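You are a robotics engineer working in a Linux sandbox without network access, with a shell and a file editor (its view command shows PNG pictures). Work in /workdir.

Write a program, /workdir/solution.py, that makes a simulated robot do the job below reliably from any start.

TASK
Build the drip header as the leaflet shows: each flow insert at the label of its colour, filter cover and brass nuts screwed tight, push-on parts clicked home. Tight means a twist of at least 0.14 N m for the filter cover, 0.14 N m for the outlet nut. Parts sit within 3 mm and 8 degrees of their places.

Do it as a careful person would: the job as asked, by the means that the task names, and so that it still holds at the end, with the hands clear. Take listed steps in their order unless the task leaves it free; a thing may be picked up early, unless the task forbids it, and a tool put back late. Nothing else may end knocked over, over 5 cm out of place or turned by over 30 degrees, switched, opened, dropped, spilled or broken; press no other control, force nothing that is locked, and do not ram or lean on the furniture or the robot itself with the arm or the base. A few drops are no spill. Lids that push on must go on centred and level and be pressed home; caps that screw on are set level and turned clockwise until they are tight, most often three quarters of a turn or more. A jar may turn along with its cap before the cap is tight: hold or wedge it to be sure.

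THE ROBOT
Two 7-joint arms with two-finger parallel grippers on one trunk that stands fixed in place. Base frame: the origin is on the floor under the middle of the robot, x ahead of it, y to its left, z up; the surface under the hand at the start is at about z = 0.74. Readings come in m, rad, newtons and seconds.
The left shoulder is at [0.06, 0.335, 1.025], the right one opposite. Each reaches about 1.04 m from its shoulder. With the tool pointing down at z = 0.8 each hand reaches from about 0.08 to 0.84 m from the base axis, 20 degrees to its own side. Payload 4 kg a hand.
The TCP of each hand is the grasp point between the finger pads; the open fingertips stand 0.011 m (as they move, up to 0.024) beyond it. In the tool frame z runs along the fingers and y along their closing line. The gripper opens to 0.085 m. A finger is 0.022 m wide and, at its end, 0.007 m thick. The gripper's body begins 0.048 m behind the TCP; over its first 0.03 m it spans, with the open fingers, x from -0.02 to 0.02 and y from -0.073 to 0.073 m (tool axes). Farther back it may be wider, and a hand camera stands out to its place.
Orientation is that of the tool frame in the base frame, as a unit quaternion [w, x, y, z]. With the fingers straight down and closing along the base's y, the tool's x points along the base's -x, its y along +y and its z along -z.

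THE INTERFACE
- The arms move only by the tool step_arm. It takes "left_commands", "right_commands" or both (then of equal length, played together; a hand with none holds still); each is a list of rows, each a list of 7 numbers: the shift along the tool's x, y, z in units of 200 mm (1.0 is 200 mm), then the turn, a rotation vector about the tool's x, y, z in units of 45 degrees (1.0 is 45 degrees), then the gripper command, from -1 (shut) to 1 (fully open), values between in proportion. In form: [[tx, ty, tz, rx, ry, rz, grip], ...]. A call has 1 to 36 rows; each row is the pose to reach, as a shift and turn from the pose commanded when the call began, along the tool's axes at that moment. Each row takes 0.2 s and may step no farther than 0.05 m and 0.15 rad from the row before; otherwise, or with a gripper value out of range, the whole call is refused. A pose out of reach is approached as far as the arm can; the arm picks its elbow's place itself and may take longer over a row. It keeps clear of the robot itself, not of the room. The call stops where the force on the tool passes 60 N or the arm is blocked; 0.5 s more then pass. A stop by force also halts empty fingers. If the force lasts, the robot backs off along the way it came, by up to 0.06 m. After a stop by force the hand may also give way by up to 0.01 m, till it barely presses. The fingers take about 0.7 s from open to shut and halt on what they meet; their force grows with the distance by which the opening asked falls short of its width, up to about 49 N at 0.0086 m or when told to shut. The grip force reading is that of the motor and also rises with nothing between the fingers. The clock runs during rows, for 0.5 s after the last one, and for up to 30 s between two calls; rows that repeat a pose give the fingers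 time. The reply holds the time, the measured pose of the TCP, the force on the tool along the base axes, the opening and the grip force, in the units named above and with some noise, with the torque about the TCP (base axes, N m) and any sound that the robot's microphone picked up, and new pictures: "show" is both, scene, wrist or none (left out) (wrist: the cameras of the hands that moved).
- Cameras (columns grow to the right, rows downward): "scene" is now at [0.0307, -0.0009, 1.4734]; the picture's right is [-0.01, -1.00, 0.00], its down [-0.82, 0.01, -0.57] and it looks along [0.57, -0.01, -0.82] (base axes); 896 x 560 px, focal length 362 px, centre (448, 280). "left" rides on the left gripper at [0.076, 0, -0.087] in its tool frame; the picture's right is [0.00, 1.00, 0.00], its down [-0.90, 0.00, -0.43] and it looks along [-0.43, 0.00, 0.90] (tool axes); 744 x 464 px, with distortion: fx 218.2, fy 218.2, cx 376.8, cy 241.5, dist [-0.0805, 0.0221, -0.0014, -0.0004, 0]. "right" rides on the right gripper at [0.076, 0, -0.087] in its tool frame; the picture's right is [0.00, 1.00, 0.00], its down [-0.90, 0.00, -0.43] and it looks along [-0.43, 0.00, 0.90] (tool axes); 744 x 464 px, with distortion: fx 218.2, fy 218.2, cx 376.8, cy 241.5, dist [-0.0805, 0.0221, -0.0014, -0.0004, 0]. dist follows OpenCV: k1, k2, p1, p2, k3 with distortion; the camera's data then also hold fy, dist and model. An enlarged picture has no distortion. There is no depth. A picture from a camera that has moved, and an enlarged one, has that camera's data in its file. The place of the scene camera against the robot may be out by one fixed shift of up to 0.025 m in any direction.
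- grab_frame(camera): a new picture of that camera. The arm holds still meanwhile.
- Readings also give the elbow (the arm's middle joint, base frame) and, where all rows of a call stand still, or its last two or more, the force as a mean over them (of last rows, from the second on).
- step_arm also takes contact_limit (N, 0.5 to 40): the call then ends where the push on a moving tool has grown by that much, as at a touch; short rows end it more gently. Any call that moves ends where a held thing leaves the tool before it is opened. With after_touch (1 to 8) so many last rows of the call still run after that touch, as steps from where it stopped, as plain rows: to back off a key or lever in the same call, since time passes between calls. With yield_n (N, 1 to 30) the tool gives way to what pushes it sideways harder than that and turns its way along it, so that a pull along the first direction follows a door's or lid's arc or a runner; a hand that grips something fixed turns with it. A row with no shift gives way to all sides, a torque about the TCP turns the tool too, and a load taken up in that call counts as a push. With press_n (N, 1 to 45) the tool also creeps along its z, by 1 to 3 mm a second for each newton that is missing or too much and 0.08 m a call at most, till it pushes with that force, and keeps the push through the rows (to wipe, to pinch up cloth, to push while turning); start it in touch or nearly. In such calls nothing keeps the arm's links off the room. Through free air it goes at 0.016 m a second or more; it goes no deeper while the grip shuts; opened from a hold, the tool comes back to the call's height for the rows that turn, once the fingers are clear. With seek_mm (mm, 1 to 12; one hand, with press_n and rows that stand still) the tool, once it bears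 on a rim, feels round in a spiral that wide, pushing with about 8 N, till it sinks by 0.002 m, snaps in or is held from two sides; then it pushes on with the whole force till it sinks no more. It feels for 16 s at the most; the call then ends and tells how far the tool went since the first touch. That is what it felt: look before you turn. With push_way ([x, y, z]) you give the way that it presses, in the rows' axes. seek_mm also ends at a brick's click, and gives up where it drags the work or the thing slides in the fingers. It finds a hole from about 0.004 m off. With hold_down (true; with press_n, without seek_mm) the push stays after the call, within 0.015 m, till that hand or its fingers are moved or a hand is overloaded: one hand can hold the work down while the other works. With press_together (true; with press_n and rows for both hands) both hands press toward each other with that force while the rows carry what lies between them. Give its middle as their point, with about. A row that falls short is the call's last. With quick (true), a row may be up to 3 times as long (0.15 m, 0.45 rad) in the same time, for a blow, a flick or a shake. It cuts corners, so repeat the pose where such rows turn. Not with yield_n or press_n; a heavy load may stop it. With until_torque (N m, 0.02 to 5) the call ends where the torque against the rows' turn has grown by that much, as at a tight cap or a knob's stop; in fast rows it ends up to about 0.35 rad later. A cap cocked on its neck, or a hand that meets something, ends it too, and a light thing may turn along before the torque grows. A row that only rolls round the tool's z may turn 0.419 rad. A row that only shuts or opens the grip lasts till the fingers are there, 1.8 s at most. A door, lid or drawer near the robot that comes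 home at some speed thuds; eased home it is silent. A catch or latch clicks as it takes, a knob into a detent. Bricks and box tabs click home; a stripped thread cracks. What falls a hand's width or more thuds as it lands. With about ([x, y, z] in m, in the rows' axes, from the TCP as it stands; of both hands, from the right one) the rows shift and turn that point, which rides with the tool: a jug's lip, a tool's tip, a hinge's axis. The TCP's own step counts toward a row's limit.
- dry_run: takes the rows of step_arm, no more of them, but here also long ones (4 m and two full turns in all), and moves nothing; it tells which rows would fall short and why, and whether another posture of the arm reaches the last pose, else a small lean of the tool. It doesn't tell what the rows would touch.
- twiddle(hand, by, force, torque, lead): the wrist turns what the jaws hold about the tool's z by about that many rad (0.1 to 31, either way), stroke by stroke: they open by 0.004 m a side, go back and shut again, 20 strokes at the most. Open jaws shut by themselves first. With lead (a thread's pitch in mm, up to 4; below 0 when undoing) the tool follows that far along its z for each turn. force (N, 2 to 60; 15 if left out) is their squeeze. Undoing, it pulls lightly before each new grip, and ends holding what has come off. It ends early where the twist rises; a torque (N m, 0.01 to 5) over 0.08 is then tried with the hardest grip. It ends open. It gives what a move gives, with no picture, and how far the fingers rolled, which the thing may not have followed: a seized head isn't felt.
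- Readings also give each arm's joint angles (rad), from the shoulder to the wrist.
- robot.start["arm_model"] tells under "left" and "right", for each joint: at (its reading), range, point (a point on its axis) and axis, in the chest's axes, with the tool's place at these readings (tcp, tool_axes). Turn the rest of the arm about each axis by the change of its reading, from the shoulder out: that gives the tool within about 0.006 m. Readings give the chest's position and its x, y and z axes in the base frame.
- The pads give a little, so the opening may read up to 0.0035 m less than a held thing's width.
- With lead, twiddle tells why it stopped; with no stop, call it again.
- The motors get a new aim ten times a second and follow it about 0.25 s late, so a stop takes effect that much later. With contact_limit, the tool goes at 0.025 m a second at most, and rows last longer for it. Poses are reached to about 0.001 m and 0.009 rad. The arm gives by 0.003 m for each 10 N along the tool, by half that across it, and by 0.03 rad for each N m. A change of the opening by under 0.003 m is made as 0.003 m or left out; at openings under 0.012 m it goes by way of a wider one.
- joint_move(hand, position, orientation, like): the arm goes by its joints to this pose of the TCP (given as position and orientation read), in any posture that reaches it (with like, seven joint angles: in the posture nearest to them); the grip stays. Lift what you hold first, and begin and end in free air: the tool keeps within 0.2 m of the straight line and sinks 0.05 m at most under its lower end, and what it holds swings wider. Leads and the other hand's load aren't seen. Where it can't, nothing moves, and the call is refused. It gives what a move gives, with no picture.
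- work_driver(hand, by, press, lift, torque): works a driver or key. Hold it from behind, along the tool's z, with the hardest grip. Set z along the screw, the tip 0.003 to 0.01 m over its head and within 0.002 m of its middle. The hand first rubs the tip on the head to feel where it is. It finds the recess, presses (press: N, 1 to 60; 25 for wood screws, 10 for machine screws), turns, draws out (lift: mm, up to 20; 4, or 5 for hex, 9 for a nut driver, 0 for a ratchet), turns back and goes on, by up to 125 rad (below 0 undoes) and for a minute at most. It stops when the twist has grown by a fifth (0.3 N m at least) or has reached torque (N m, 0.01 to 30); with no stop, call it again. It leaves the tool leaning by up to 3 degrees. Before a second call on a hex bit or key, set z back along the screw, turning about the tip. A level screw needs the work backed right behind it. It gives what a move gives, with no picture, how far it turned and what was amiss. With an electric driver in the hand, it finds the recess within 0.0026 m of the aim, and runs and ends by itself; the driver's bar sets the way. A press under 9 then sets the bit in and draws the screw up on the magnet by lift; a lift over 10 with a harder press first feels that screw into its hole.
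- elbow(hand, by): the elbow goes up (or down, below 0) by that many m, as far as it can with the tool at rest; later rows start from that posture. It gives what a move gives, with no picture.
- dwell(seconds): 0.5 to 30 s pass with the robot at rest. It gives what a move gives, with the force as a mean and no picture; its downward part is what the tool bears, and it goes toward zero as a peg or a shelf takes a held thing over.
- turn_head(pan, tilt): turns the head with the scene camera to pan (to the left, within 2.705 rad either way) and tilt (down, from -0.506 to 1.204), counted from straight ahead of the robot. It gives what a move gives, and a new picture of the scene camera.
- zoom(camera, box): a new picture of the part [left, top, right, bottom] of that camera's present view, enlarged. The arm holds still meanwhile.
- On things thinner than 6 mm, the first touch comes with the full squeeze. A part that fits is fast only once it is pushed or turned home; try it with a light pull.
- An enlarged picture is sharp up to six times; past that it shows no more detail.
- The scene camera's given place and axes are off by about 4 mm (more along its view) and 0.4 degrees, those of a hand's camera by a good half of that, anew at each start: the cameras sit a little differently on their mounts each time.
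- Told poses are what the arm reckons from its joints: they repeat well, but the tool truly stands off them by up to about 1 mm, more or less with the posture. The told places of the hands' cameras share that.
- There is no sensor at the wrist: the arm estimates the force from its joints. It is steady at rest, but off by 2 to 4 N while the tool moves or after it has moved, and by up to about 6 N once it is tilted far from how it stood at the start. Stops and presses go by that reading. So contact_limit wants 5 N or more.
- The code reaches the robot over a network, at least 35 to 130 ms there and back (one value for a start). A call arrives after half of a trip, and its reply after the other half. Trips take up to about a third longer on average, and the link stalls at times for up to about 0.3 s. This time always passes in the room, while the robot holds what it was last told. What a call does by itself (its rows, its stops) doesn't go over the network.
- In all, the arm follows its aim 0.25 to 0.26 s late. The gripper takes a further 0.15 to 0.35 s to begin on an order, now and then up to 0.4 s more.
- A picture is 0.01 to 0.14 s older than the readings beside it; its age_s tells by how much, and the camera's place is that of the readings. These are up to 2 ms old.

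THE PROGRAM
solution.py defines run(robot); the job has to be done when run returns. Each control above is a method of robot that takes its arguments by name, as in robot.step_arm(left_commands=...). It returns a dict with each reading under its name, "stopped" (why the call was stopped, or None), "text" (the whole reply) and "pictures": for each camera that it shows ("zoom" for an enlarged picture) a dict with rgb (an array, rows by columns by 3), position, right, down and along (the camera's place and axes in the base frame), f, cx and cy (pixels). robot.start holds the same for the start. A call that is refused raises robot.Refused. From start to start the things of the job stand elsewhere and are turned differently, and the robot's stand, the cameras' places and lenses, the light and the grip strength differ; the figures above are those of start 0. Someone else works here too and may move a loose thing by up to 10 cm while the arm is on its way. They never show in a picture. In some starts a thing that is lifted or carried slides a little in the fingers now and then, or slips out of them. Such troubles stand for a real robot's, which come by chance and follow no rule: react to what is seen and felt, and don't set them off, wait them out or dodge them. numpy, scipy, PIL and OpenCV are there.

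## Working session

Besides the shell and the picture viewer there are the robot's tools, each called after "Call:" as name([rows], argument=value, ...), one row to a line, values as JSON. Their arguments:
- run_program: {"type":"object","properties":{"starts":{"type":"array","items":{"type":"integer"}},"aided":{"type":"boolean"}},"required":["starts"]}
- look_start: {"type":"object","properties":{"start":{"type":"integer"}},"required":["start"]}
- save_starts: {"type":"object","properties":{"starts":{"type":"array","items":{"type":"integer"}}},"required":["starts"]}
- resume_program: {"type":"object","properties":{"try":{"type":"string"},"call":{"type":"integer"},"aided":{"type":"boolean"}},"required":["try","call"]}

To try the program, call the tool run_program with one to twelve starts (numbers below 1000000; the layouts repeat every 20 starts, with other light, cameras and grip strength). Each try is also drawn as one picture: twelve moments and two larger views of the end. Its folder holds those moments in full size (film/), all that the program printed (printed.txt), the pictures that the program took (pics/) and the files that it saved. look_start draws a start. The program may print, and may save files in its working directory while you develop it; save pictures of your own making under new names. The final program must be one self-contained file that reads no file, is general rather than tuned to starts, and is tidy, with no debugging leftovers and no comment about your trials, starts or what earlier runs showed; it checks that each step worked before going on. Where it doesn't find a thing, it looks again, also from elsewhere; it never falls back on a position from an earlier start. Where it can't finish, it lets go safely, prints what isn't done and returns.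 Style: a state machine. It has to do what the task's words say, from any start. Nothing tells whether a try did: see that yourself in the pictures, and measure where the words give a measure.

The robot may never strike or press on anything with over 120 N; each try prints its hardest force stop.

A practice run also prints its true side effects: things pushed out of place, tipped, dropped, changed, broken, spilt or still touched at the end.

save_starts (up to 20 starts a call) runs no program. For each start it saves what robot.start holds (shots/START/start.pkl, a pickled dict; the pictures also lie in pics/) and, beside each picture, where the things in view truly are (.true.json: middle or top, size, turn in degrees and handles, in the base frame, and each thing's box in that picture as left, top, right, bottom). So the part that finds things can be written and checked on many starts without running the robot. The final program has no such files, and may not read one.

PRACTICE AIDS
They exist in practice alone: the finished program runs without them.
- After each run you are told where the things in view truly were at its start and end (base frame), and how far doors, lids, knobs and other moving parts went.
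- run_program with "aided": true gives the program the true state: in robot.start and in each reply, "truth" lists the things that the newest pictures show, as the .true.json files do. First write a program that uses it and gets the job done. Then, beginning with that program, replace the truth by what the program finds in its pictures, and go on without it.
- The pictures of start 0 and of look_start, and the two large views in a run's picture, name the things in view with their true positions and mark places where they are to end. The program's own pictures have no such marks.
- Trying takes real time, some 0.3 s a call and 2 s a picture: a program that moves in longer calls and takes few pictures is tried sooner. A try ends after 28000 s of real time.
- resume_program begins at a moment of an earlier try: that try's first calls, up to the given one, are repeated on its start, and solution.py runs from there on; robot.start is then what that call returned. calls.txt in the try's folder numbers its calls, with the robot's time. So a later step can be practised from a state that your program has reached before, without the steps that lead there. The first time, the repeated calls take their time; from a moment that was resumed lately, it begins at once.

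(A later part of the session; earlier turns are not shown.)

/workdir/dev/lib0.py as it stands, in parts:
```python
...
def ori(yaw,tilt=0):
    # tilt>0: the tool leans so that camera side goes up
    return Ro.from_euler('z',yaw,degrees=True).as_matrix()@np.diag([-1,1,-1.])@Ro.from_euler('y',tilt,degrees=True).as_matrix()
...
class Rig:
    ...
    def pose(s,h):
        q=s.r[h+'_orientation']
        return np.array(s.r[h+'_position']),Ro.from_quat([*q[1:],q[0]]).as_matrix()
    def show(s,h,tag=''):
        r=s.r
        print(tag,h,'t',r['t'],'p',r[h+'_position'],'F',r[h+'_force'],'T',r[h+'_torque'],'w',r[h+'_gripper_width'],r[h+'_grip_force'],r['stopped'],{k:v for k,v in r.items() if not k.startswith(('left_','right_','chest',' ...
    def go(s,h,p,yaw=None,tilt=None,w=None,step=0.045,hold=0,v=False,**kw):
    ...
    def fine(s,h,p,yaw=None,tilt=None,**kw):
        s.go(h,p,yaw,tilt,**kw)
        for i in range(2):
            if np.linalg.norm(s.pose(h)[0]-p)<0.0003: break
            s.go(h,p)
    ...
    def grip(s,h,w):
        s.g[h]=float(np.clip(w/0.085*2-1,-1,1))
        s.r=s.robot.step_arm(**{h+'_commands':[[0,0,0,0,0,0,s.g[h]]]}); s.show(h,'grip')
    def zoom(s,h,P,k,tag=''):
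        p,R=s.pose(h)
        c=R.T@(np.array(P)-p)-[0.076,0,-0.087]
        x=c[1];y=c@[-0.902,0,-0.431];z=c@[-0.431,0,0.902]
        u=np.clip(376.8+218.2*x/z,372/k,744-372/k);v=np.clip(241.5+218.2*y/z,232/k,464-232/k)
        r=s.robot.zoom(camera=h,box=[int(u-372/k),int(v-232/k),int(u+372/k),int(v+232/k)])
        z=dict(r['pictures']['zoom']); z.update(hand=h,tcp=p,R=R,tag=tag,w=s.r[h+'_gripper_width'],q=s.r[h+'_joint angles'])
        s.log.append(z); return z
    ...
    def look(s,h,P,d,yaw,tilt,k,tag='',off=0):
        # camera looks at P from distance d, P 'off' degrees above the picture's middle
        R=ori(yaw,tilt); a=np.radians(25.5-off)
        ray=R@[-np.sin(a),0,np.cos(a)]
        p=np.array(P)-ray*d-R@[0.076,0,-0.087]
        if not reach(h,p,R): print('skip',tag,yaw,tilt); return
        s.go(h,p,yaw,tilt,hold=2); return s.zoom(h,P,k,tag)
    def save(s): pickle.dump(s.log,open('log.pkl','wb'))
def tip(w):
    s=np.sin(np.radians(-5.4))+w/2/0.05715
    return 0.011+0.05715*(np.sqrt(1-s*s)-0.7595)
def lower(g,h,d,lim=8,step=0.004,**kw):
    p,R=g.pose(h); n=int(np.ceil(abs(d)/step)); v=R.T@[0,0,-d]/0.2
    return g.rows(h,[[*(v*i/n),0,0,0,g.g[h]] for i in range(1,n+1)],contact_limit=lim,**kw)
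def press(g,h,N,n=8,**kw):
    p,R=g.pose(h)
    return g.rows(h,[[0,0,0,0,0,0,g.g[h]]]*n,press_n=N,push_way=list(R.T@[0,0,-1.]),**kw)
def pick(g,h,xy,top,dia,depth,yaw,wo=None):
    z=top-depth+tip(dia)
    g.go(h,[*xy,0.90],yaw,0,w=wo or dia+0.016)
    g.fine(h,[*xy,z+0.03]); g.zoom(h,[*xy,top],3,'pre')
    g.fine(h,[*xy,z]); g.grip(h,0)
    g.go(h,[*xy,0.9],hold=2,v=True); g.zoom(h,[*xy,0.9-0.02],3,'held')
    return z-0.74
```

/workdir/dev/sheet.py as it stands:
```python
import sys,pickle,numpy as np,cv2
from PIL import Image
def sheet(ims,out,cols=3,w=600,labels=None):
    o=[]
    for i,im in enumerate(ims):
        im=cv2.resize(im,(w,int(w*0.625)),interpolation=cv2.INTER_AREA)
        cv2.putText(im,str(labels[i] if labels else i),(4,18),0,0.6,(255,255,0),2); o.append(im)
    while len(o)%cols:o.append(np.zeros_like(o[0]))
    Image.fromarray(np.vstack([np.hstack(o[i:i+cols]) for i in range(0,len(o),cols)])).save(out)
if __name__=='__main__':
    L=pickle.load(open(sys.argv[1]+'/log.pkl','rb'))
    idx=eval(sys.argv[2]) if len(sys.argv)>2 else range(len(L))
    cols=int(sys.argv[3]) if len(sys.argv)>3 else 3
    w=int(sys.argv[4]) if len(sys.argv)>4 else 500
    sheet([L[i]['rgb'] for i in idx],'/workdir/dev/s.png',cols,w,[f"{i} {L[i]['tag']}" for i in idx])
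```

Call:
run_program(starts=[0])

```text
start 0: the program ran to its end; ended at 105 s after 90 calls; force stops 0; side effects: none; picture: runs/006_start0/film.png
truly, at the start (base frame, m): filter screen middle [0.664, 0.255, 0.773], turned -122.0 degrees; pressure cartridge middle [0.47, 0.168, 0.758], turned 96.0 degrees; blue flow insert middle [0.568, 0.079, 0.756], turned 79.0 degrees; yellow flow insert middle [0.519, 0.197, 0.756], turned -106.0 degrees; green flow insert middle [0.559, -0.029, 0.756], turned -41.0 degrees; orange flow insert middle [0.404, 0.02, 0.756], turned 162.0 degrees; filter cover middle [0.438, 0.377, 0.763], turned -8.0 degrees; cartridge cap middle [0.675, 0.44, 0.757], turned -65.0 degrees; pressure gauge middle [0.379, 0.215, 0.76], turned 136.0 degrees; air vent middle [0.457, 0.248, 0.751], turned 131.0 degrees; valve handwheel middle [0.439, 0.088, 0.748], turned -2.0 degrees; valve handwheel middle [0.729, -0.304, 0.748], turned 3.0 degrees; valve handwheel middle [0.713, -0.231, 0.748], turned -169.0 degrees; valve handwheel middle [0.416, -0.101, 0.748], turned 69.0 degrees; outlet nut middle [0.515, -0.116, 0.754], turned -11.0 degrees; outlet nut middle [0.35, -0.102, 0.754], turned -9.0 degrees
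truly, at the end (base frame, m): filter screen middle [0.723, 0.12, 0.825], turned -132.0 degrees; pressure cartridge middle [0.722, 0.059, 0.808], turned 76.0 degrees; blue flow insert middle [0.568, 0.079, 0.756], turned 79.0 degrees; yellow flow insert middle [0.519, 0.197, 0.756], turned -106.0 degrees; green flow insert middle [0.559, -0.029, 0.756], turned -41.0 degrees; orange flow insert middle [0.624, -0.036, 0.8], turned 153.0 degrees; filter cover middle [0.438, 0.377, 0.763], turned -8.0 degrees; cartridge cap middle [0.675, 0.44, 0.757], turned -65.0 degrees; pressure gauge middle [0.379, 0.215, 0.76], turned 136.0 degrees; air vent middle [0.457, 0.248, 0.751], turned 131.0 degrees; valve handwheel middle [0.676, 0.025, 0.796], turned -11.0 degrees; valve handwheel middle [0.729, -0.304, 0.748], turned 3.0 degrees; valve handwheel middle [0.713, -0.231, 0.748], turned -169.0 degrees; valve handwheel middle [0.416, -0.101, 0.748], turned 69.0 degrees; outlet nut middle [0.515, -0.116, 0.754], turned -11.0 degrees; outlet nut middle [0.35, -0.102, 0.754], turned -9.0 degrees
es on the row's line, as far along as the tool got {'stopped in row 9 (left hand)': "the force on the tool changed by as much as was asked; the commanded pose now lies on the row's line, as far along as the tool got"}
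depth 0.014233565776124557
grip left t 74.5 p [0.6246, -0.0356, 0.827] F [-0.8, 0.3, 0.1] T [-0.13, -0.09, 0.21] w 0.0252 0.0 None {}
== wheel
grip left t 86.4 p [0.4401, 0.0878, 0.7671] F [-1.6, 0.4, 0.2] T [-0.23, -0.28, 0.09] w 0.0273 49.1 None {}
go err [-0.1  0.2  0.7] left t 88.2 p [0.4389, 0.0882, 0.9007] F [-0.6, -0.5, -1.9] T [0.1, -0.13, -0.04] w 0.0273 48.3 None {}
bottom below tcp 0.027234066861192008
hover left t 93.0 p [0.6762, 0.0249, 0.8386] F [0.3, -0.6, -0.1] T [0.11, 0.01, -0.01] w 0.0273 48.7 None {}
rows left t 95.2 p [0.6772, 0.0244, 0.8164] F [-0.6, 0.2, 1.4] T [-0.07, 0.0, 0.12] w 0.0273 48.5 stopped in row 8 (left hand): the force on the tool changed by as much as was asked; the commanded pose now lies on the row's line, as far along as the tool got {'stopped in row 8 (left hand)': "the force on the tool changed by as much as was asked; the commanded pose now lies on the row's line, as far along as the tool got"}
depth 0.010834066861192038
rows left t 97.5 p [0.6785, 0.0249, 0.811] F [-12.8, 8.7, 36.3] T [-0.05, 0.2, 0.1] w 0.0273 48.4 None {'heard': 'snap'}
t: 97.5
left_position: [0.6785, 0.0249, 0.811]
left_orientation: [0.003, 0.0, 1.0, -0.001]
left_force: [-12.8, 8.7, 36.3]
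left_mean force: [-9.72, 6.0, 26.43]
left_torque: [-0.05, 0.2, 0.1]
left_gripper_width: 0.0273
left_grip_force: 48.4
left_joint angles: [0.351, 1.182, -0.393, 0.656, 0.374, 1.344, 2.548]
left_elbow: [0.4269, 0.202, 1.1872]
right_position: [0.3501, -0.4491, 1.1007]
right_orientation: [0.003, 0.174, 0.985, -0.001]
right_force: [0.2, 1.1, -0.8]
right_mean force: [0.24, 1.13, -0.8]
right_torque: [-0.34, -0.05, 0.14]
right_gripper_width: 0.0853
right_grip_force: 0.0
right_joint angles: [-1.653, 0.351, -1.67, 1.656, 0.353, 1.52, 2.754]
right_elbow: [0.0361, -0.4669, 1.422]
left joints allow a turn about the tool's z of: [0.524, -5.934]
chest position: [-0.0008, 0.0001, 1.0247]
chest axes: [[1.0, 0.0, 0.0011], [0.0, 1.0, -0.0001], [-0.0011, 0.0001, 1.0]]
head pan, tilt: [-0.01, 0.965]
heard: snap
depth 0.016234066861191998
grip left t 99.7 p [0.6785, 0.0249, 0.8109] F [-0.7, 1.2, 0.7] T [-0.2, -0.02, 0.26] w 0.038 0.0 None {}
go err [ -0.9  -1.  -28.2] left t 100.7 p [0.6757, 0.0236, 0.8718] F [0.4, 1.2, -0.5] T [-0.11, 0.0, 0.05] w 0.038 0.1 None {}
```

```bash
cd /workdir && sed -e 's/ stopped in row.*/ STOP/' runs/006_start0/printed.txt | head -28; python3 dev/sheet.py runs/006_start0 "range(20)" 5 360
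```

```text
rows left t 9.2 p [0.3003, -0.0004, 0.7642] F [-0.7, 0.4, 0.3] T [-0.07, -0.07, 0.01] w 0.0 28.5 STOP
== screen
grip left t 19.8 p [0.6639, 0.2553, 0.8052] F [0.5, 0.4, -0.6] T [-0.04, 0.05, 0.1] w 0.0212 49.1 None {}
go err [-0.3 -0.8  0.3] left t 21.4 p [0.6637, 0.2542, 0.9003] F [-0.8, 0.4, -0.9] T [0.02, -0.14, -0.01] w 0.0212 49.0 None {}
bottom below tcp 0.06546740575308829
hover left t 27.6 p [0.7228, 0.1195, 0.8847] F [-1.4, 0.8, -1.2] T [-0.07, -0.11, -0.09] w 0.0212 49.1 None {}
rows left t 30.3 p [0.723, 0.12, 0.8571] F [-1.6, 0.4, 1.9] T [-0.14, -0.14, 0.21] w 0.0212 48.9 STOP
depth 0.01436740575308837
grip left t 31.6 p [0.7229, 0.1199, 0.8571] F [-1.5, 0.3, 1.3] T [-0.14, -0.12, 0.21] w 0.0336 0.0 None {}
== cart
grip left t 41.0 p [0.4697, 0.1683, 0.7848] F [0.0, 1.1, 0.3] T [-0.19, 0.02, -0.01] w 0.0181 48.6 None {}
go err [-0.1 -0.2 -0.7] left t 42.6 p [0.4699, 0.1678, 0.8993] F [0.2, -0.6, -1.0] T [0.08, 0.16, 0.03] w 0.0176 48.6 None {}
bottom below tcp 0.04462970204855499
hover left t 48.3 p [0.7219, 0.0588, 0.8605] F [-1.2, -0.1, 0.3] T [0.07, -0.18, 0.13] w 0.0176 48.6 None {}
rows left t 50.9 p [0.7222, 0.0596, 0.8351] F [-1.0, 0.6, 1.4] T [-0.01, -0.1, 0.25] w 0.0176 49.1 STOP
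depth 0.013529702048555081
grip left t 52.2 p [0.722, 0.0593, 0.8348] F [-0.8, 0.0, 0.7] T [-0.03, -0.12, 0.26] w 0.03 0.1 None {}
== ins
grip left t 64.2 p [0.4041, 0.0203, 0.7833] F [-1.0, 0.4, -0.7] T [0.03, -0.11, 0.14] w 0.0128 48.7 None {}
go err [-0.2 -0.4  0.4] left t 65.8 p [0.4038, 0.0196, 0.9004] F [-1.2, -0.1, -1.7] T [-0.11, -0.05, -0.15] w 0.0128 48.5 None {}
bottom below tcp 0.04373356577612453
hover left t 70.4 p [0.6246, -0.0359, 0.8541] F [-0.7, -0.1, -0.9] T [-0.03, -0.02, 0.02] w 0.0128 48.9 None {}
rows left t 73.0 p [0.6246, -0.0356, 0.827] F [-1.1, 0.9, 0.4] T [-0.17, -0.09, 0.21] w 0.0128 48.6 STOP
depth 0.014233565776124557
grip left t 74.5 p [0.6246, -0.0356, 0.827] F [-0.8, 0.3, 0.1] T [-0.13, -0.09, 0.21] w 0.0252 0.0 None {}
== wheel
grip left t 86.4 p [0.4401, 0.0878, 0.7671] F [-1.6, 0.4, 0.2] T [-0.23, -0.28, 0.09] w 0.0273 49.1 None {}
go err [-0.1  0.2  0.7] left t 88.2 p [0.4389, 0.0882, 0.9007] F [-0.6, -0.5, -1.9] T [0.1, -0.13, -0.04] w 0.0273 48.3 None {}
```

View /workdir/dev/s.png

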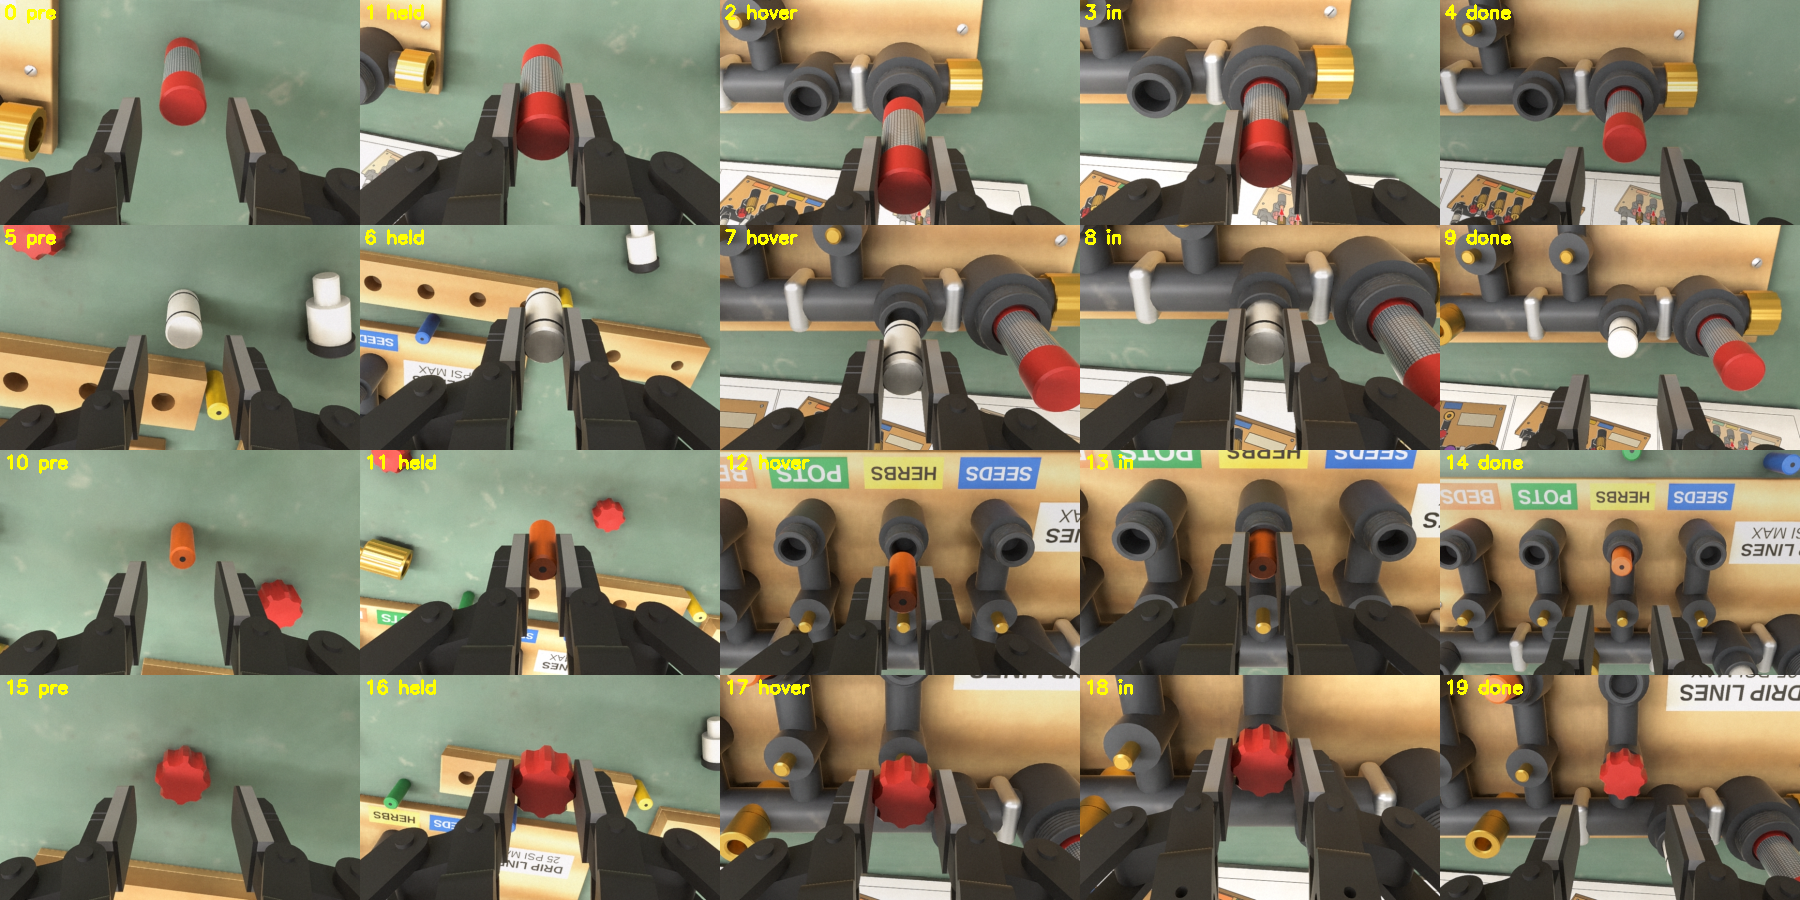

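```bash
cd /workdir && cat >> dev/lib0.py <<'E'
def standup(g,h,C,az,length,dia,s,t1,spot,yaw2,tau=90,zax=None):
    a=np.array([np.cos(np.radians(az)),np.sin(np.radians(az)),0])*np.sin(np.radians(tau))+[0,0,np.cos(np.radians(tau))]
    G=np.array(C)+a*(s-length/2)
    yaw=az if t1>0 else az+180
    yaw+=360*np.round(((150 if h=='left' else -150)-yaw)/360)
    th=np.radians(abs(t1)); zg=tip(dia)-(G[2]-0.7425-0.011*np.sin(th))/np.cos(th); zg=max(zg,0.008)
    R=ori(yaw,t1); p=G-R[:,2]*zg
    g.go(h,p+[0,0,0.13],yaw,t1,w=dia+0.018,v=True); g.fine(h,p+[0,0,0.04]); g.zoom(h,G,3,'lying')
    g.fine(h,p); g.grip(h,0); g.go(h,p+[0,0,0.13])
    t2=t1-tau*np.sign(t1); R=ori(yaw2,t2); p=np.array([*spot,0.74+s])-R[:,2]*zg
    g.go(h,p+[0,0,0.12],yaw2,t2,v=True); g.fine(h,p+[0,0,0.008]); g.zoom(h,[*spot,0.76],3,'up')
    lower(g,h,0.014,5,0.002); print('z err',g.pose(h)[0][2]-p[2]); g.grip(h,dia+0.018)
    g.go(h,p-R[:,2]*0.03+[0,0,0.01]); g.zoom(h,[*spot,0.76],3,'stood'); g.go(h,p+[0,0,0.13])
E
cat > solution.py <<'E'
import sys; sys.path.insert(0,'/workdir/dev')
from lib0 import *
def brief(r): print({k:v for k,v in r.items() if not k.startswith(('left_','right_','chest','head')) and k not in('text','pictures','truth')})
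def run(robot):
    g=Rig(robot)
    g.go('right',[0.45,-0.1,0.95],0,0,w=0.04)
    g.look('left',[0.45,-0.1,1.03],0.35,270,-60,2.2,'side',off=10)
    g.go('right',[0.45,-0.1,0.95],-90,0,w=0.04);g.zoom('left',[0.45,-0.1,1.03],2.2,'front')
    g.go('left',[0.4,0.3,1.1],180,0); g.go('left',[0.35,0.45,1.1],20,0)
    h='right'
    standup(g,h,[0.515,-0.116,0.754],-101,0.056,0.028,0.022,55,[0.5,-0.2],-20)
    L=pick(g,h,[0.5,-0.2],0.778,0.028,0.022,-10)
    S=[0.6251,-0.0942];sz=0.798
    g.go(h,[*S,0.9],-10); g.fine(h,[*S,sz+L+0.012]); g.zoom(h,[*S,sz+0.01],3,'hover')
    r=lower(g,h,0.035,8); print('depth',sz+L-g.pose(h)[0][2]); g.zoom(h,[*S,sz+0.01],3,'on')
    for i in range(3):
        r=robot.twiddle(hand=h,by=6.3,force=20,torque=0.2,lead=2.0); g.r=r; g.show(h,'tw'); print(r['text'][r['text'].find('head pan'):]);print('depth',sz+L-g.pose(h)[0][2]); g.zoom(h,[*S,sz+0.01],3,'tw')
    g.g[h]=0
    g.go(h,[*S,0.9]);g.zoom(h,[*S,sz+0.01],3,'done')
    g.save()
E
```

```text
(no output)
```

Call:
run_program(starts=[0])

```text
start 0: the program ran to its end; ended at 160 s after 55 calls; force stops 0; side effects: none; picture: runs/007_start0/film.png
truly, at the start (base frame, m): filter screen middle [0.664, 0.255, 0.773], turned -122.0 degrees; pressure cartridge middle [0.47, 0.168, 0.758], turned 96.0 degrees; blue flow insert middle [0.568, 0.079, 0.756], turned 79.0 degrees; yellow flow insert middle [0.519, 0.197, 0.756], turned -106.0 degrees; green flow insert middle [0.559, -0.029, 0.756], turned -41.0 degrees; orange flow insert middle [0.404, 0.02, 0.756], turned 162.0 degrees; filter cover middle [0.438, 0.377, 0.763], turned -8.0 degrees; cartridge cap middle [0.675, 0.44, 0.757], turned -65.0 degrees; pressure gauge middle [0.379, 0.215, 0.76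], turned 136.0 degrees; air vent middle [0.457, 0.248, 0.751], turned 131.0 degrees; valve handwheel middle [0.439, 0.088, 0.748], turned -2.0 degrees; valve handwheel middle [0.729, -0.304, 0.748], turned 3.0 degrees; valve handwheel middle [0.713, -0.231, 0.748], turned -169.0 degrees; valve handwheel middle [0.416, -0.101, 0.748], turned 69.0 degrees; outlet nut middle [0.515, -0.116, 0.754], turned -11.0 degrees; outlet nut middle [0.35, -0.102, 0.754], turned -9.0 degrees
truly, at the end (base frame, m): filter screen middle [0.664, 0.255, 0.773], turned -122.0 degrees; pressure cartridge middle [0.47, 0.168, 0.758], turned 96.0 degrees; blue flow insert middle [0.568, 0.079, 0.756], turned 79.0 degrees; yellow flow insert middle [0.519, 0.197, 0.756], turned -106.0 degrees; green flow insert middle [0.559, -0.029, 0.756], turned -41.0 degrees; orange flow insert middle [0.404, 0.02, 0.756], turned 162.0 degrees; filter cover middle [0.438, 0.377, 0.763], turned -8.0 degrees; cartridge cap middle [0.675, 0.44, 0.757], turned -65.0 degrees; pressure gauge middle [0.379, 0.215, 0.76], turned 136.0 degrees; air vent middle [0.457, 0.248, 0.751], turned 131.0 degrees; valve handwheel middle [0.439, 0.088, 0.748], turned -2.0 degrees; valve handwheel middle [0.729, -0.304, 0.748], turned 3.0 degrees; valve handwheel middle [0.713, -0.231, 0.748], turned -169.0 degrees; valve handwheel middle [0.416, -0.101, 0.748], turned 69.0 degrees; outlet nut middle [0.624, -0.095, 0.812], turned 82.0 degrees; outlet nut middle [0.35, -0.102, 0.754], turned -9.0 degrees
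the shoulder); short by 0.003 m and 0.157 rad)'}
go err [-0.4578 -0.0084 -0.0284] right t 20.6 p [0.5126, -0.126, 0.8953] F [-3.2, -0.9, -0.2] T [0.33, -0.02, 0.0] w 0.046 0.1 None {}
grip right t 27.0 p [0.5132, -0.1262, 0.7653] F [-3.4, -0.3, 1.5] T [0.02, -0.21, -0.1] w 0.0288 48.3 None {}
go err [ 0.6452  0.0255 -1.6786] right t 32.2 p [0.49, -0.1961, 0.8965] F [0.4, 1.1, -1.1] T [-0.13, -0.18, -0.3] w 0.0288 48.6 None {}
rows right t 37.0 p [0.4894, -0.1958, 0.7792] F [-1.0, 0.7, 0.5] T [0.02, -0.2, 0.01] w 0.0288 48.2 stopped in row 6 (right hand): the force on the tool changed by as much as was asked; the commanded pose now lies on the row's line, as far along as the tool got {'stopped in row 6 (right hand)': "the force on the tool changed by as much as was asked; the commanded pose now lies on the row's line, as far along as the tool got"}
z err 0.0010213524947724206
grip right t 38.2 p [0.4894, -0.1959, 0.7792] F [-0.5, 0.7, -0.2] T [0.02, -0.22, 0.01] w 0.0456 0.1 None {}
grip right t 50.0 p [0.4999, -0.1997, 0.78] F [-0.2, 1.4, -0.9] T [-0.08, 0.02, 0.09] w 0.0288 48.9 None {}
go err [ 0.3 -0.1  0.9] right t 51.6 p [0.5003, -0.2001, 0.9009] F [-0.5, 1.3, -1.8] T [0.05, 0.08, 0.13] w 0.0288 49.2 None {}
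rows right t 58.2 p [0.6247, -0.0944, 0.8303] F [-0.2, 0.7, -0.7] T [0.03, 0.0, 0.17] w 0.0288 48.8 stopped in row 8 (right hand): the force on the tool changed by as much as was asked; the commanded pose now lies on the row's line, as far along as the tool got {'stopped in row 8 (right hand)': "the force on the tool changed by as much as was asked; the commanded pose now lies on the row's line, as far along as the tool got"}
depth 0.007790491830390045
tw right t 81.2 p [0.6244, -0.0945, 0.8286] F [-0.2, 1.3, -1.9] T [-0.21, 0.02, 0.05] w 0.0437 0.1 None {'fingers rolled': 6.301, 'strokes': 3}
head pan, tilt: [-0.01, 0.965]
fingers rolled: 6.301
strokes: 3
depth 0.00949049183039008
tw right t 113.9 p [0.624, -0.0945, 0.8258] F [0.4, 2.2, -0.9] T [-0.24, 0.01, 0.02] w 0.0437 0.0 None {'fingers rolled': 6.301, 'strokes': 4}
head pan, tilt: [-0.01, 0.965]
fingers rolled: 6.301
strokes: 4
depth 0.012290491830390105
tw right t 154.1 p [0.6244, -0.0945, 0.824] F [-0.2, 2.2, -0.7] T [-0.14, 0.0, 0.03] w 0.0437 0.0 the twist at the wrist rose to the torque asked for {'fingers rolled': 5.812, 'strokes': 5}
head pan, tilt: [-0.01, 0.965]
fingers rolled: 5.812
strokes: 5
stopped: the twist at the wrist rose to the torque asked for
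depth 0.014090491830390128
```

```bash
cd /workdir; head -3 runs/007_start0/printed.txt | cut -c1-400; python3 dev/sheet.py runs/007_start0 "range(2,13)" 4 400; cp dev/s.png dev/s1.png;python3 dev/sheet.py runs/007_start0 "[0,1]" 2 744
```

```text
go err [-12.4     24.0925 -26.2509] left t 6.7 p [0.4376, 0.1496, 1.1137] F [-0.5, -0.8, 0.1] T [0.04, 0.01, -0.1] w 0.0853 0.2 None {'left hand out of reach, approached as far as the arm can': 'row 19 (row 19: joint 6 at its end (1 is at the shoulder); short by 0.003 m and 0.157 rad)'}
go err [-0.4578 -0.0084 -0.0284] right t 20.6 p [0.5126, -0.126, 0.8953] F [-3.2, -0.9, -0.2] T [0.33, -0.02, 0.0] w 0.046 0.1 None {}
grip right t 27.0 p [0.5132, -0.1262, 0.7653] F [-3.4, -0.3, 1.5] T [0.02, -0.21, -0.1] w 0.0288 48.3 None {}
```

View /workdir/dev/s1.png

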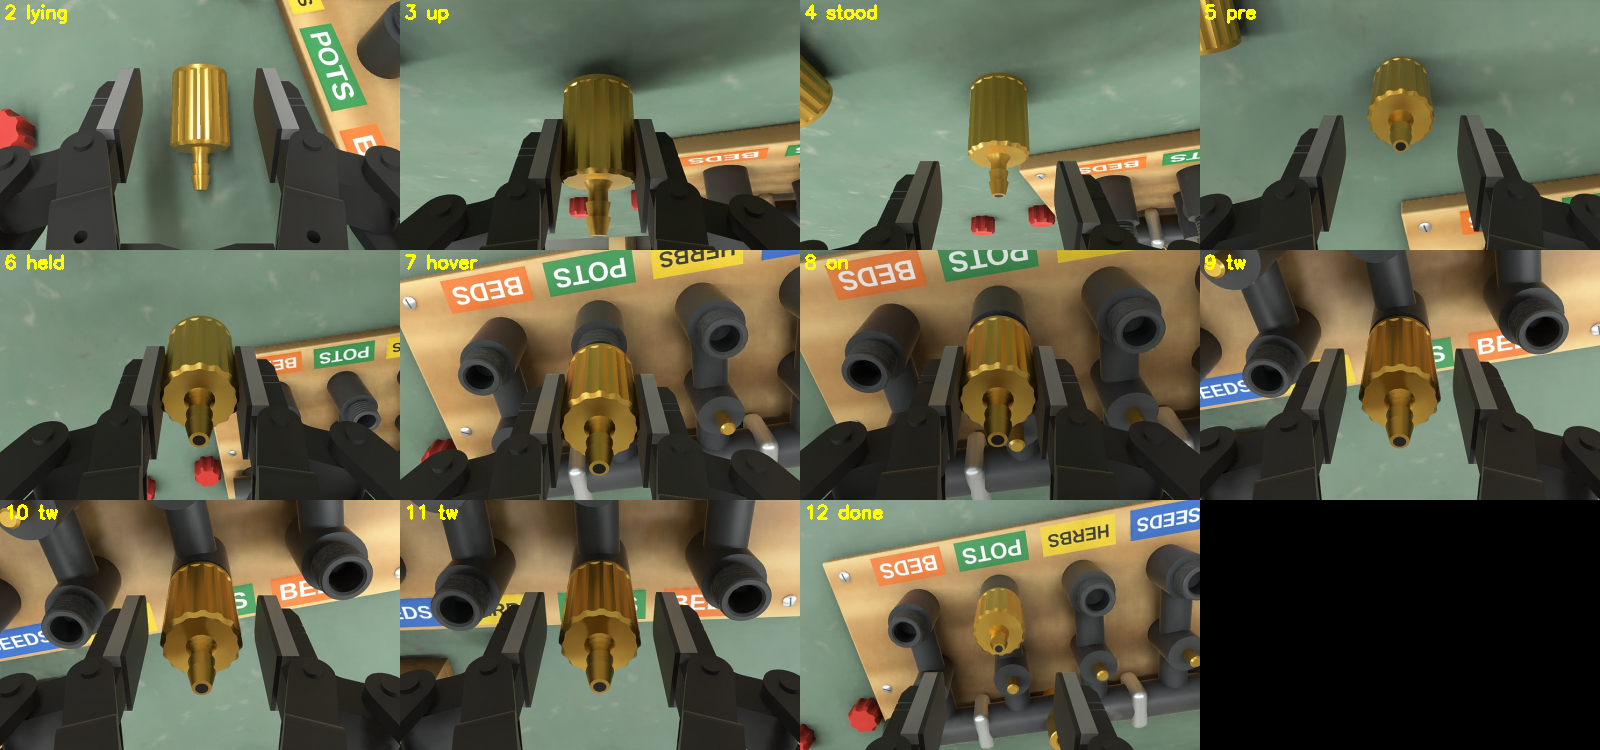

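View /workdir/dev/s.png

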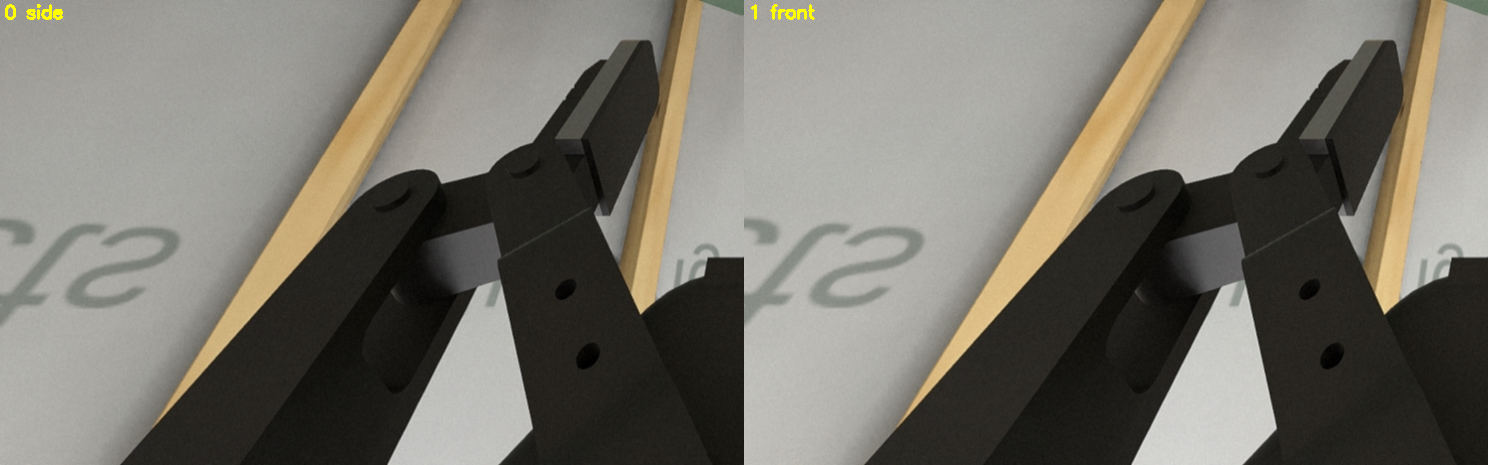

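```bash
cd /workdir && sed -i "s/{k:v for k,v in r.items() if not k.startswith(('left_','right_','chest','head','left j','right j'))/{k:v for k,v in r.items() if not k.startswith(('left_','right_','chest','head','left j','right j','stopped'))/; s/r\[h+'_grip_force'\],r\['stopped'\]/r[h+'_grip_force'],(r['stopped'] or '')[:60]/" dev/lib0.py && tail -3 runs/006_start0/calls.txt && cat > solution.py <<'E'
import sys; sys.path.insert(0,'/workdir/dev')
from lib0 import *
def run(robot):
    g=Rig(robot)
    g.go('right',[0.45,-0.1,0.95],0,0,w=0.044)
    g.go('left',[0.4,0.3,1.1],270,0)
    g.look('left',[0.45,-0.1,1.02],0.35,270,-60,2.6,'side',off=10)
    g.go('right',[0.45,-0.1,0.95],-90,0);g.zoom('left',[0.45,-0.1,1.02],2.6,'front')
    g.go('left',[0.4,0.3,1.05],270,0); g.go('right',[0.35,-0.45,1.1],-20)
    h='left'
    def seton(S,sz,L,yaw,d=0.035):
        g.go(h,[*S,0.97],yaw); g.fine(h,[*S,sz+L+0.012]); g.zoom(h,[*S,sz+0.01],2.5,'hover')
        r=lower(g,h,d,8); print('depth',sz+L-g.pose(h)[0][2]); g.zoom(h,[*S,sz+0.01],2.5,'on')
    print('== cover')
    standup(g,h,[0.438,0.377,0.7635],-98,0.073,0.045,0.045,-35,[0.45,0.42],20)
    L=pick(g,h,[0.45,0.42],0.813,0.045,0.028,10); g.go(h,[0.45,0.42,0.97])
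    S=[0.7224,0.1194];sz=0.806
    seton(S,sz,L,0)
    for i in range(4):
        r=robot.twiddle(hand=h,by=12,force=20,torque=0.25,lead=2.0); g.r=r; g.show(h,'tw');print('depth',sz+L-g.pose(h)[0][2]); g.zoom(h,[*S,sz+0.01],2.5,'tw')
        if r['stopped']: break
    y=g.pose(h)[1][:,1]; g.yt[h][0]=(np.degrees(np.arctan2(-y[0],y[1]))+30)%360-30
    g.grip(h,0); g.show(h)
    for i in range(10):
        g.r=robot.step_arm(left_commands=[[0,0,0,0,0,0.02/0.785,-1]]*3); y=g.pose(h)[1][:,1]
        print(i,np.degrees(np.arctan2(-y[0],y[1])).round(2),g.r['left_torque'],g.r.get('heard'))
    g.grip(h,0.06)
    g.go(h,[*S,0.97]); g.go(h,[0.6,0.3,0.95],100)
    print('== cap')
    standup(g,h,[0.675,0.44,0.757],-155,0.042,0.035,0.026,55,[0.55,0.42],20)
    L=pick(g,h,[0.55,0.42],0.782,0.035,0.02,90)
    S=[0.7225,0.0595];sz=0.804
    seton(S,sz,L,90)
    press(g,h,40); print('depth',sz+L-g.pose(h)[0][2]); g.grip(h,0.045); g.go(h,[*S,0.95],v=True);g.go(h,[*S,0.95],v=True)
    g.go(h,[0.35,0.45,1.1],20,0)
    g.save()
E
```

```text
88 100.7 s step_arm
89 100.8 s zoom
90 105.3 s step_arm
```

Call:
resume_program(try="runs/006_start0", call=90)

```text
start 0: the program ran to its end; ended at 368 s after 111 calls; force stops 0; side effects: none; picture: runs/008_start0/film.png
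truly, at the start (base frame, m): filter screen middle [0.664, 0.255, 0.773], turned -122.0 degrees; pressure cartridge middle [0.47, 0.168, 0.758], turned 96.0 degrees; blue flow insert middle [0.568, 0.079, 0.756], turned 79.0 degrees; yellow flow insert middle [0.519, 0.197, 0.756], turned -106.0 degrees; green flow insert middle [0.559, -0.029, 0.756], turned -41.0 degrees; orange flow insert middle [0.404, 0.02, 0.756], turned 162.0 degrees; filter cover middle [0.438, 0.377, 0.763], turned -8.0 degrees; cartridge cap middle [0.675, 0.44, 0.757], turned -65.0 degrees; pressure gauge middle [0.379, 0.215, 0.76], turned 136.0 degrees; air vent middle [0.457, 0.248, 0.751], turned 131.0 degrees; valve handwheel middle [0.439, 0.088, 0.748], turned -2.0 degrees; valve handwheel middle [0.729, -0.304, 0.748], turned 3.0 degrees; valve handwheel middle [0.713, -0.231, 0.748], turned -169.0 degrees; valve handwheel middle [0.416, -0.101, 0.748], turned 69.0 degrees; outlet nut middle [0.515, -0.116, 0.754], turned -11.0 degrees; outlet nut middle [0.35, -0.102, 0.754], turned -9.0 degrees
truly, at the end (base frame, m): filter screen middle [0.723, 0.12, 0.825], turned -132.0 degrees; pressure cartridge middle [0.722, 0.059, 0.808], turned 76.0 degrees; blue flow insert middle [0.568, 0.079, 0.756], turned 79.0 degrees; yellow flow insert middle [0.519, 0.197, 0.756], turned -106.0 degrees; green flow insert middle [0.559, -0.029, 0.756], turned -41.0 degrees; orange flow insert middle [0.624, -0.036, 0.8], turned 153.0 degrees; filter cover middle [0.722, 0.12, 0.828], turned -79.0 degrees; cartridge cap middle [0.722, 0.06, 0.811], turned 110.0 degrees; pressure gauge middle [0.379, 0.215, 0.76], turned 136.0 degrees; air vent middle [0.457, 0.248, 0.751], turned 131.0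 degrees; valve handwheel middle [0.676, 0.025, 0.796], turned -11.0 degrees; valve handwheel middle [0.729, -0.304, 0.748], turned 3.0 degrees; valve handwheel middle [0.713, -0.231, 0.748], turned -169.0 degrees; valve handwheel middle [0.416, -0.101, 0.748], turned 69.0 degrees; outlet nut middle [0.515, -0.116, 0.754], turned -11.0 degrees; outlet nut middle [0.35, -0.102, 0.754], turned -9.0 degrees
.1201, 0.8626] F [-0.5, 0.3, 0.0] T [-0.04, -0.09, 0.06] w 0.0609 0.1  {}
go err [-1.   0.2 -8.4] left t 301.7 p [0.7214, 0.1196, 0.9616] F [-0.6, 0.6, -1.3] T [-0.12, -0.1, -0.01] w 0.0609 0.1  {'left hand out of reach, approached as far as the arm can': 'row 3 (row 3: joint 4 at its end (1 is at the shoulder); short by 0.008 m and 0.017 rad)'}
== cap
go err [ 0.9316 -1.3839  0.7423] left t 308.8 p [0.6611, 0.4317, 0.8957] F [1.3, 0.1, 1.4] T [-0.18, 0.35, -0.08] w 0.0536 0.0  {}
grip left t 317.0 p [0.6599, 0.4337, 0.7653] F [1.7, 1.6, 0.2] T [-0.2, 0.05, -0.23] w 0.0359 47.7  {}
go err [-0.1222 -0.1783  0.0352] left t 325.5 p [0.5424, 0.4171, 0.8974] F [1.0, 1.8, 0.3] T [-0.32, 0.27, -0.16] w 0.0359 47.8  {}
rows left t 330.6 p [0.5423, 0.4171, 0.777] F [0.6, 1.3, 2.6] T [-0.25, 0.32, -0.02] w 0.0359 47.3 stopped in row 6 (left hand): the force on the tool changed  {}
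z err -0.0003648364806814186
grip left t 331.8 p [0.5423, 0.4171, 0.777] F [0.6, 1.6, 1.9] T [-0.25, 0.29, -0.02] w 0.0527 0.1  {}
grip left t 344.9 p [0.5502, 0.4194, 0.7853] F [-1.5, 0.7, -1.2] T [-0.13, -0.2, -0.14] w 0.0359 48.2  {}
go err [ 0.   0.  -0.2] left t 346.5 p [0.55, 0.42, 0.8998] F [-0.7, 0.3, -0.7] T [-0.15, 0.03, 0.01] w 0.0359 48.4  {}
go err [-13.4  27.9  -6.9] left t 349.9 p [0.7091, 0.0874, 0.9631] F [0.2, 1.5, -0.2] T [-0.27, 0.18, 0.08] w 0.0359 48.7  {'left hand out of reach, approached as far as the arm can': 'row 10 (row 10: joint 4 at its end (1 is at the shoulder); short by 0.032 m and 0.0 rad)'}
rows left t 355.5 p [0.7225, 0.0594, 0.8366] F [-0.7, 0.4, 0.7] T [-0.06, 0.02, 0.11] w 0.0359 48.4 stopped in row 9 (left hand): the force on the tool changed  {}
depth 0.012844254043387737
rows left t 357.8 p [0.7221, 0.059, 0.8338] F [-14.2, 5.8, 37.6] T [0.1, 0.4, 0.07] w 0.0359 48.5  {'heard': 'snap'}
depth 0.015644254043387762
grip left t 359.8 p [0.722, 0.059, 0.8336] F [-0.7, 0.8, 0.4] T [-0.06, -0.02, 0.1] w 0.0447 0.0  {}
go err [ -1.2   0.9 -69.8] left t 361.4 p [0.7213, 0.0604, 0.8802] F [0.5, 0.2, 0.5] T [0.07, 0.12, -0.19] w 0.0447 0.0  {'left hand out of reach, approached as far as the arm can': 'row 3 (row 3: joint 4 at its end (1 is at the shoulder); short by 0.039 m and 0.0 rad)'}
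go err [ -2.3   1.2 -47.4] left t 362.7 p [0.7202, 0.0607, 0.9026] F [-1.1, 0.1, -0.3] T [-0.07, -0.12, 0.07] w 0.0447 0.1  {'left hand out of reach, approached as far as the arm can': 'row 1 (row 1: joint 4 at its end (1 is at the shoulder); short by 0.012 m and 0.0 rad)'}
```

```bash
cd /workdir; head -32 runs/008_start0/printed.txt | cut -c1-330; python3 dev/sheet.py runs/008_start0 "range(2,19)" 6 300; cp dev/s.png dev/s1.png;python3 dev/sheet.py runs/008_start0 "[0,1]" 2 744
```

```text
== cover
go err [-0.5784  0.8612  0.8468] left t 135.3 p [0.4356, 0.3649, 0.9009] F [0.4, 0.2, 0.3] T [0.02, -0.07, -0.04] w 0.0632 0.0  {}
grip left t 142.6 p [0.4358, 0.3649, 0.7695] F [1.3, 0.4, 0.6] T [-0.11, 0.16, 0.03] w 0.0487 48.6  {}
go err [-1.458   0.1587 -0.7886] left t 151.2 p [0.4547, 0.4224, 0.9088] F [-2.3, -2.2, -1.8] T [0.14, -0.12, -0.11] w 0.0487 49.0  {}
rows left t 156.5 p [0.4561, 0.4222, 0.7903] F [-2.7, -0.6, 0.8] T [0.08, -0.26, 0.32] w 0.0487 48.3 stopped in row 6 (left hand): the force on the tool changed  {}
z err 0.0007113885091916128
grip left t 158.1 p [0.4559, 0.423, 0.7904] F [-2.7, -0.7, 0.0] T [0.08, -0.28, 0.26] w 0.0632 0.1  {}
go err [ 10.342    3.3587 -44.4886] left t 160.9 p [0.4665, 0.4256, 0.8751] F [-2.6, -1.5, -1.5] T [-0.01, -0.11, -0.07] w 0.0632 0.1  {'left hand out of reach, approached as far as the arm can': 'row 2 (row 2: joint 6 at its end (1 is at the shoulder); short by 0.011 m and 0.017 rad)'}
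grip left t 170.0 p [0.4498, 0.4202, 0.8081] F [-0.5, 0.2, -0.6] T [-0.1, 0.04, -0.09] w 0.0481 48.2  {}
go err [ 0.2 -0.6  0. ] left t 171.7 p [0.4502, 0.4194, 0.9] F [-1.0, 0.5, -2.2] T [-0.05, -0.22, -0.07] w 0.0481 48.7  {}
go err [-3.1  3.8 -1.4] left t 175.9 p [0.7193, 0.1232, 0.9686] F [-1.4, 0.6, -2.1] T [-0.11, -0.11, 0.1] w 0.0481 48.6  {'left hand out of reach, approached as far as the arm can': 'row 10 (row 10: joint 4 at its end (1 is at the shoulder); short by 0.005 m and 0.0 rad)'}
rows left t 180.9 p [0.7216, 0.1197, 0.8662] F [0.1, 0.8, -0.3] T [-0.18, 0.13, 0.18] w 0.0481 49.0 stopped in row 7 (left hand): the force on the tool changed  {}
depth 0.0069195192944323525
tw left t 241.5 p [0.7225, 0.1198, 0.8636] F [-0.4, 1.2, -0.6] T [-0.3, 0.08, 0.14] w 0.0708 0.0  {'fingers rolled': 12.008, 'strokes': 5}
depth 0.009519519294432288
tw left t 285.1 p [0.7227, 0.1201, 0.8623] F [-1.1, 0.5, -1.0] T [-0.03, -0.13, -0.01] w 0.0708 0.0 the twist at the wrist rose to the torque asked for {'fingers rolled': 6.126, 'strokes': 4}
depth 0.010819519294432367
grip left t 287.1 p [0.7227, 0.1202, 0.8625] F [-1.1, 0.5, -0.9] T [-0.02, -0.12, 0.01] w 0.0481 47.9  {}
 left t 287.1 p [0.7227, 0.1202, 0.8625] F [-1.1, 0.5, -0.9] T [-0.02, -0.12, 0.01] w 0.0481 47.9  {}
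0 58.05 [0.01, -0.03, 0.27] None
1 57.74 [0.02, 0.0, 0.6] None
2 57.64 [0.06, -0.08, 1.49] None
3 56.87 [0.04, -0.25, 1.54] None
4 55.54 [0.01, -0.38, 1.55] None
5 54.67 [0.06, -0.38, 1.53] None
6 53.08 [0.02, -0.29, 1.47] None
7 51.95 [-0.09, -0.3, 1.53] None
8 50.57 [-0.09, -0.4, 1.53] None
9 49.54 [0.0, -0.28, 1.5] None
grip left t 300.1 p [0.7225, 0.1201, 0.8626] F [-0.5, 0.3, 0.0] T [-0.04, -0.09, 0.06] w 0.0609 0.1  {}
go err [-1.   0.2 -8.4] left t 301.7 p [0.7214, 0.1196, 0.9616] F [-0.6, 0.6, -1.3] T [-0.12, -0.1, -0.01] w 0.0609 0.1  {'left hand out of reach, approached as far as the arm can': 'row 3 (row 3: joint 4 at its end (1 is at the shoulder); short by 0.008 m and 0.017 rad)'}
== capTraceback (most recent call last):
  File "/workdir/dev/sheet.py", line 15, in <module>
    sheet([L[i]['rgb'] for i in idx],'/workdir/dev/s.png',cols,w,[f"{i} {L[i]['tag']}" for i in idx])
           ~^^^
IndexError: list index out of range
```

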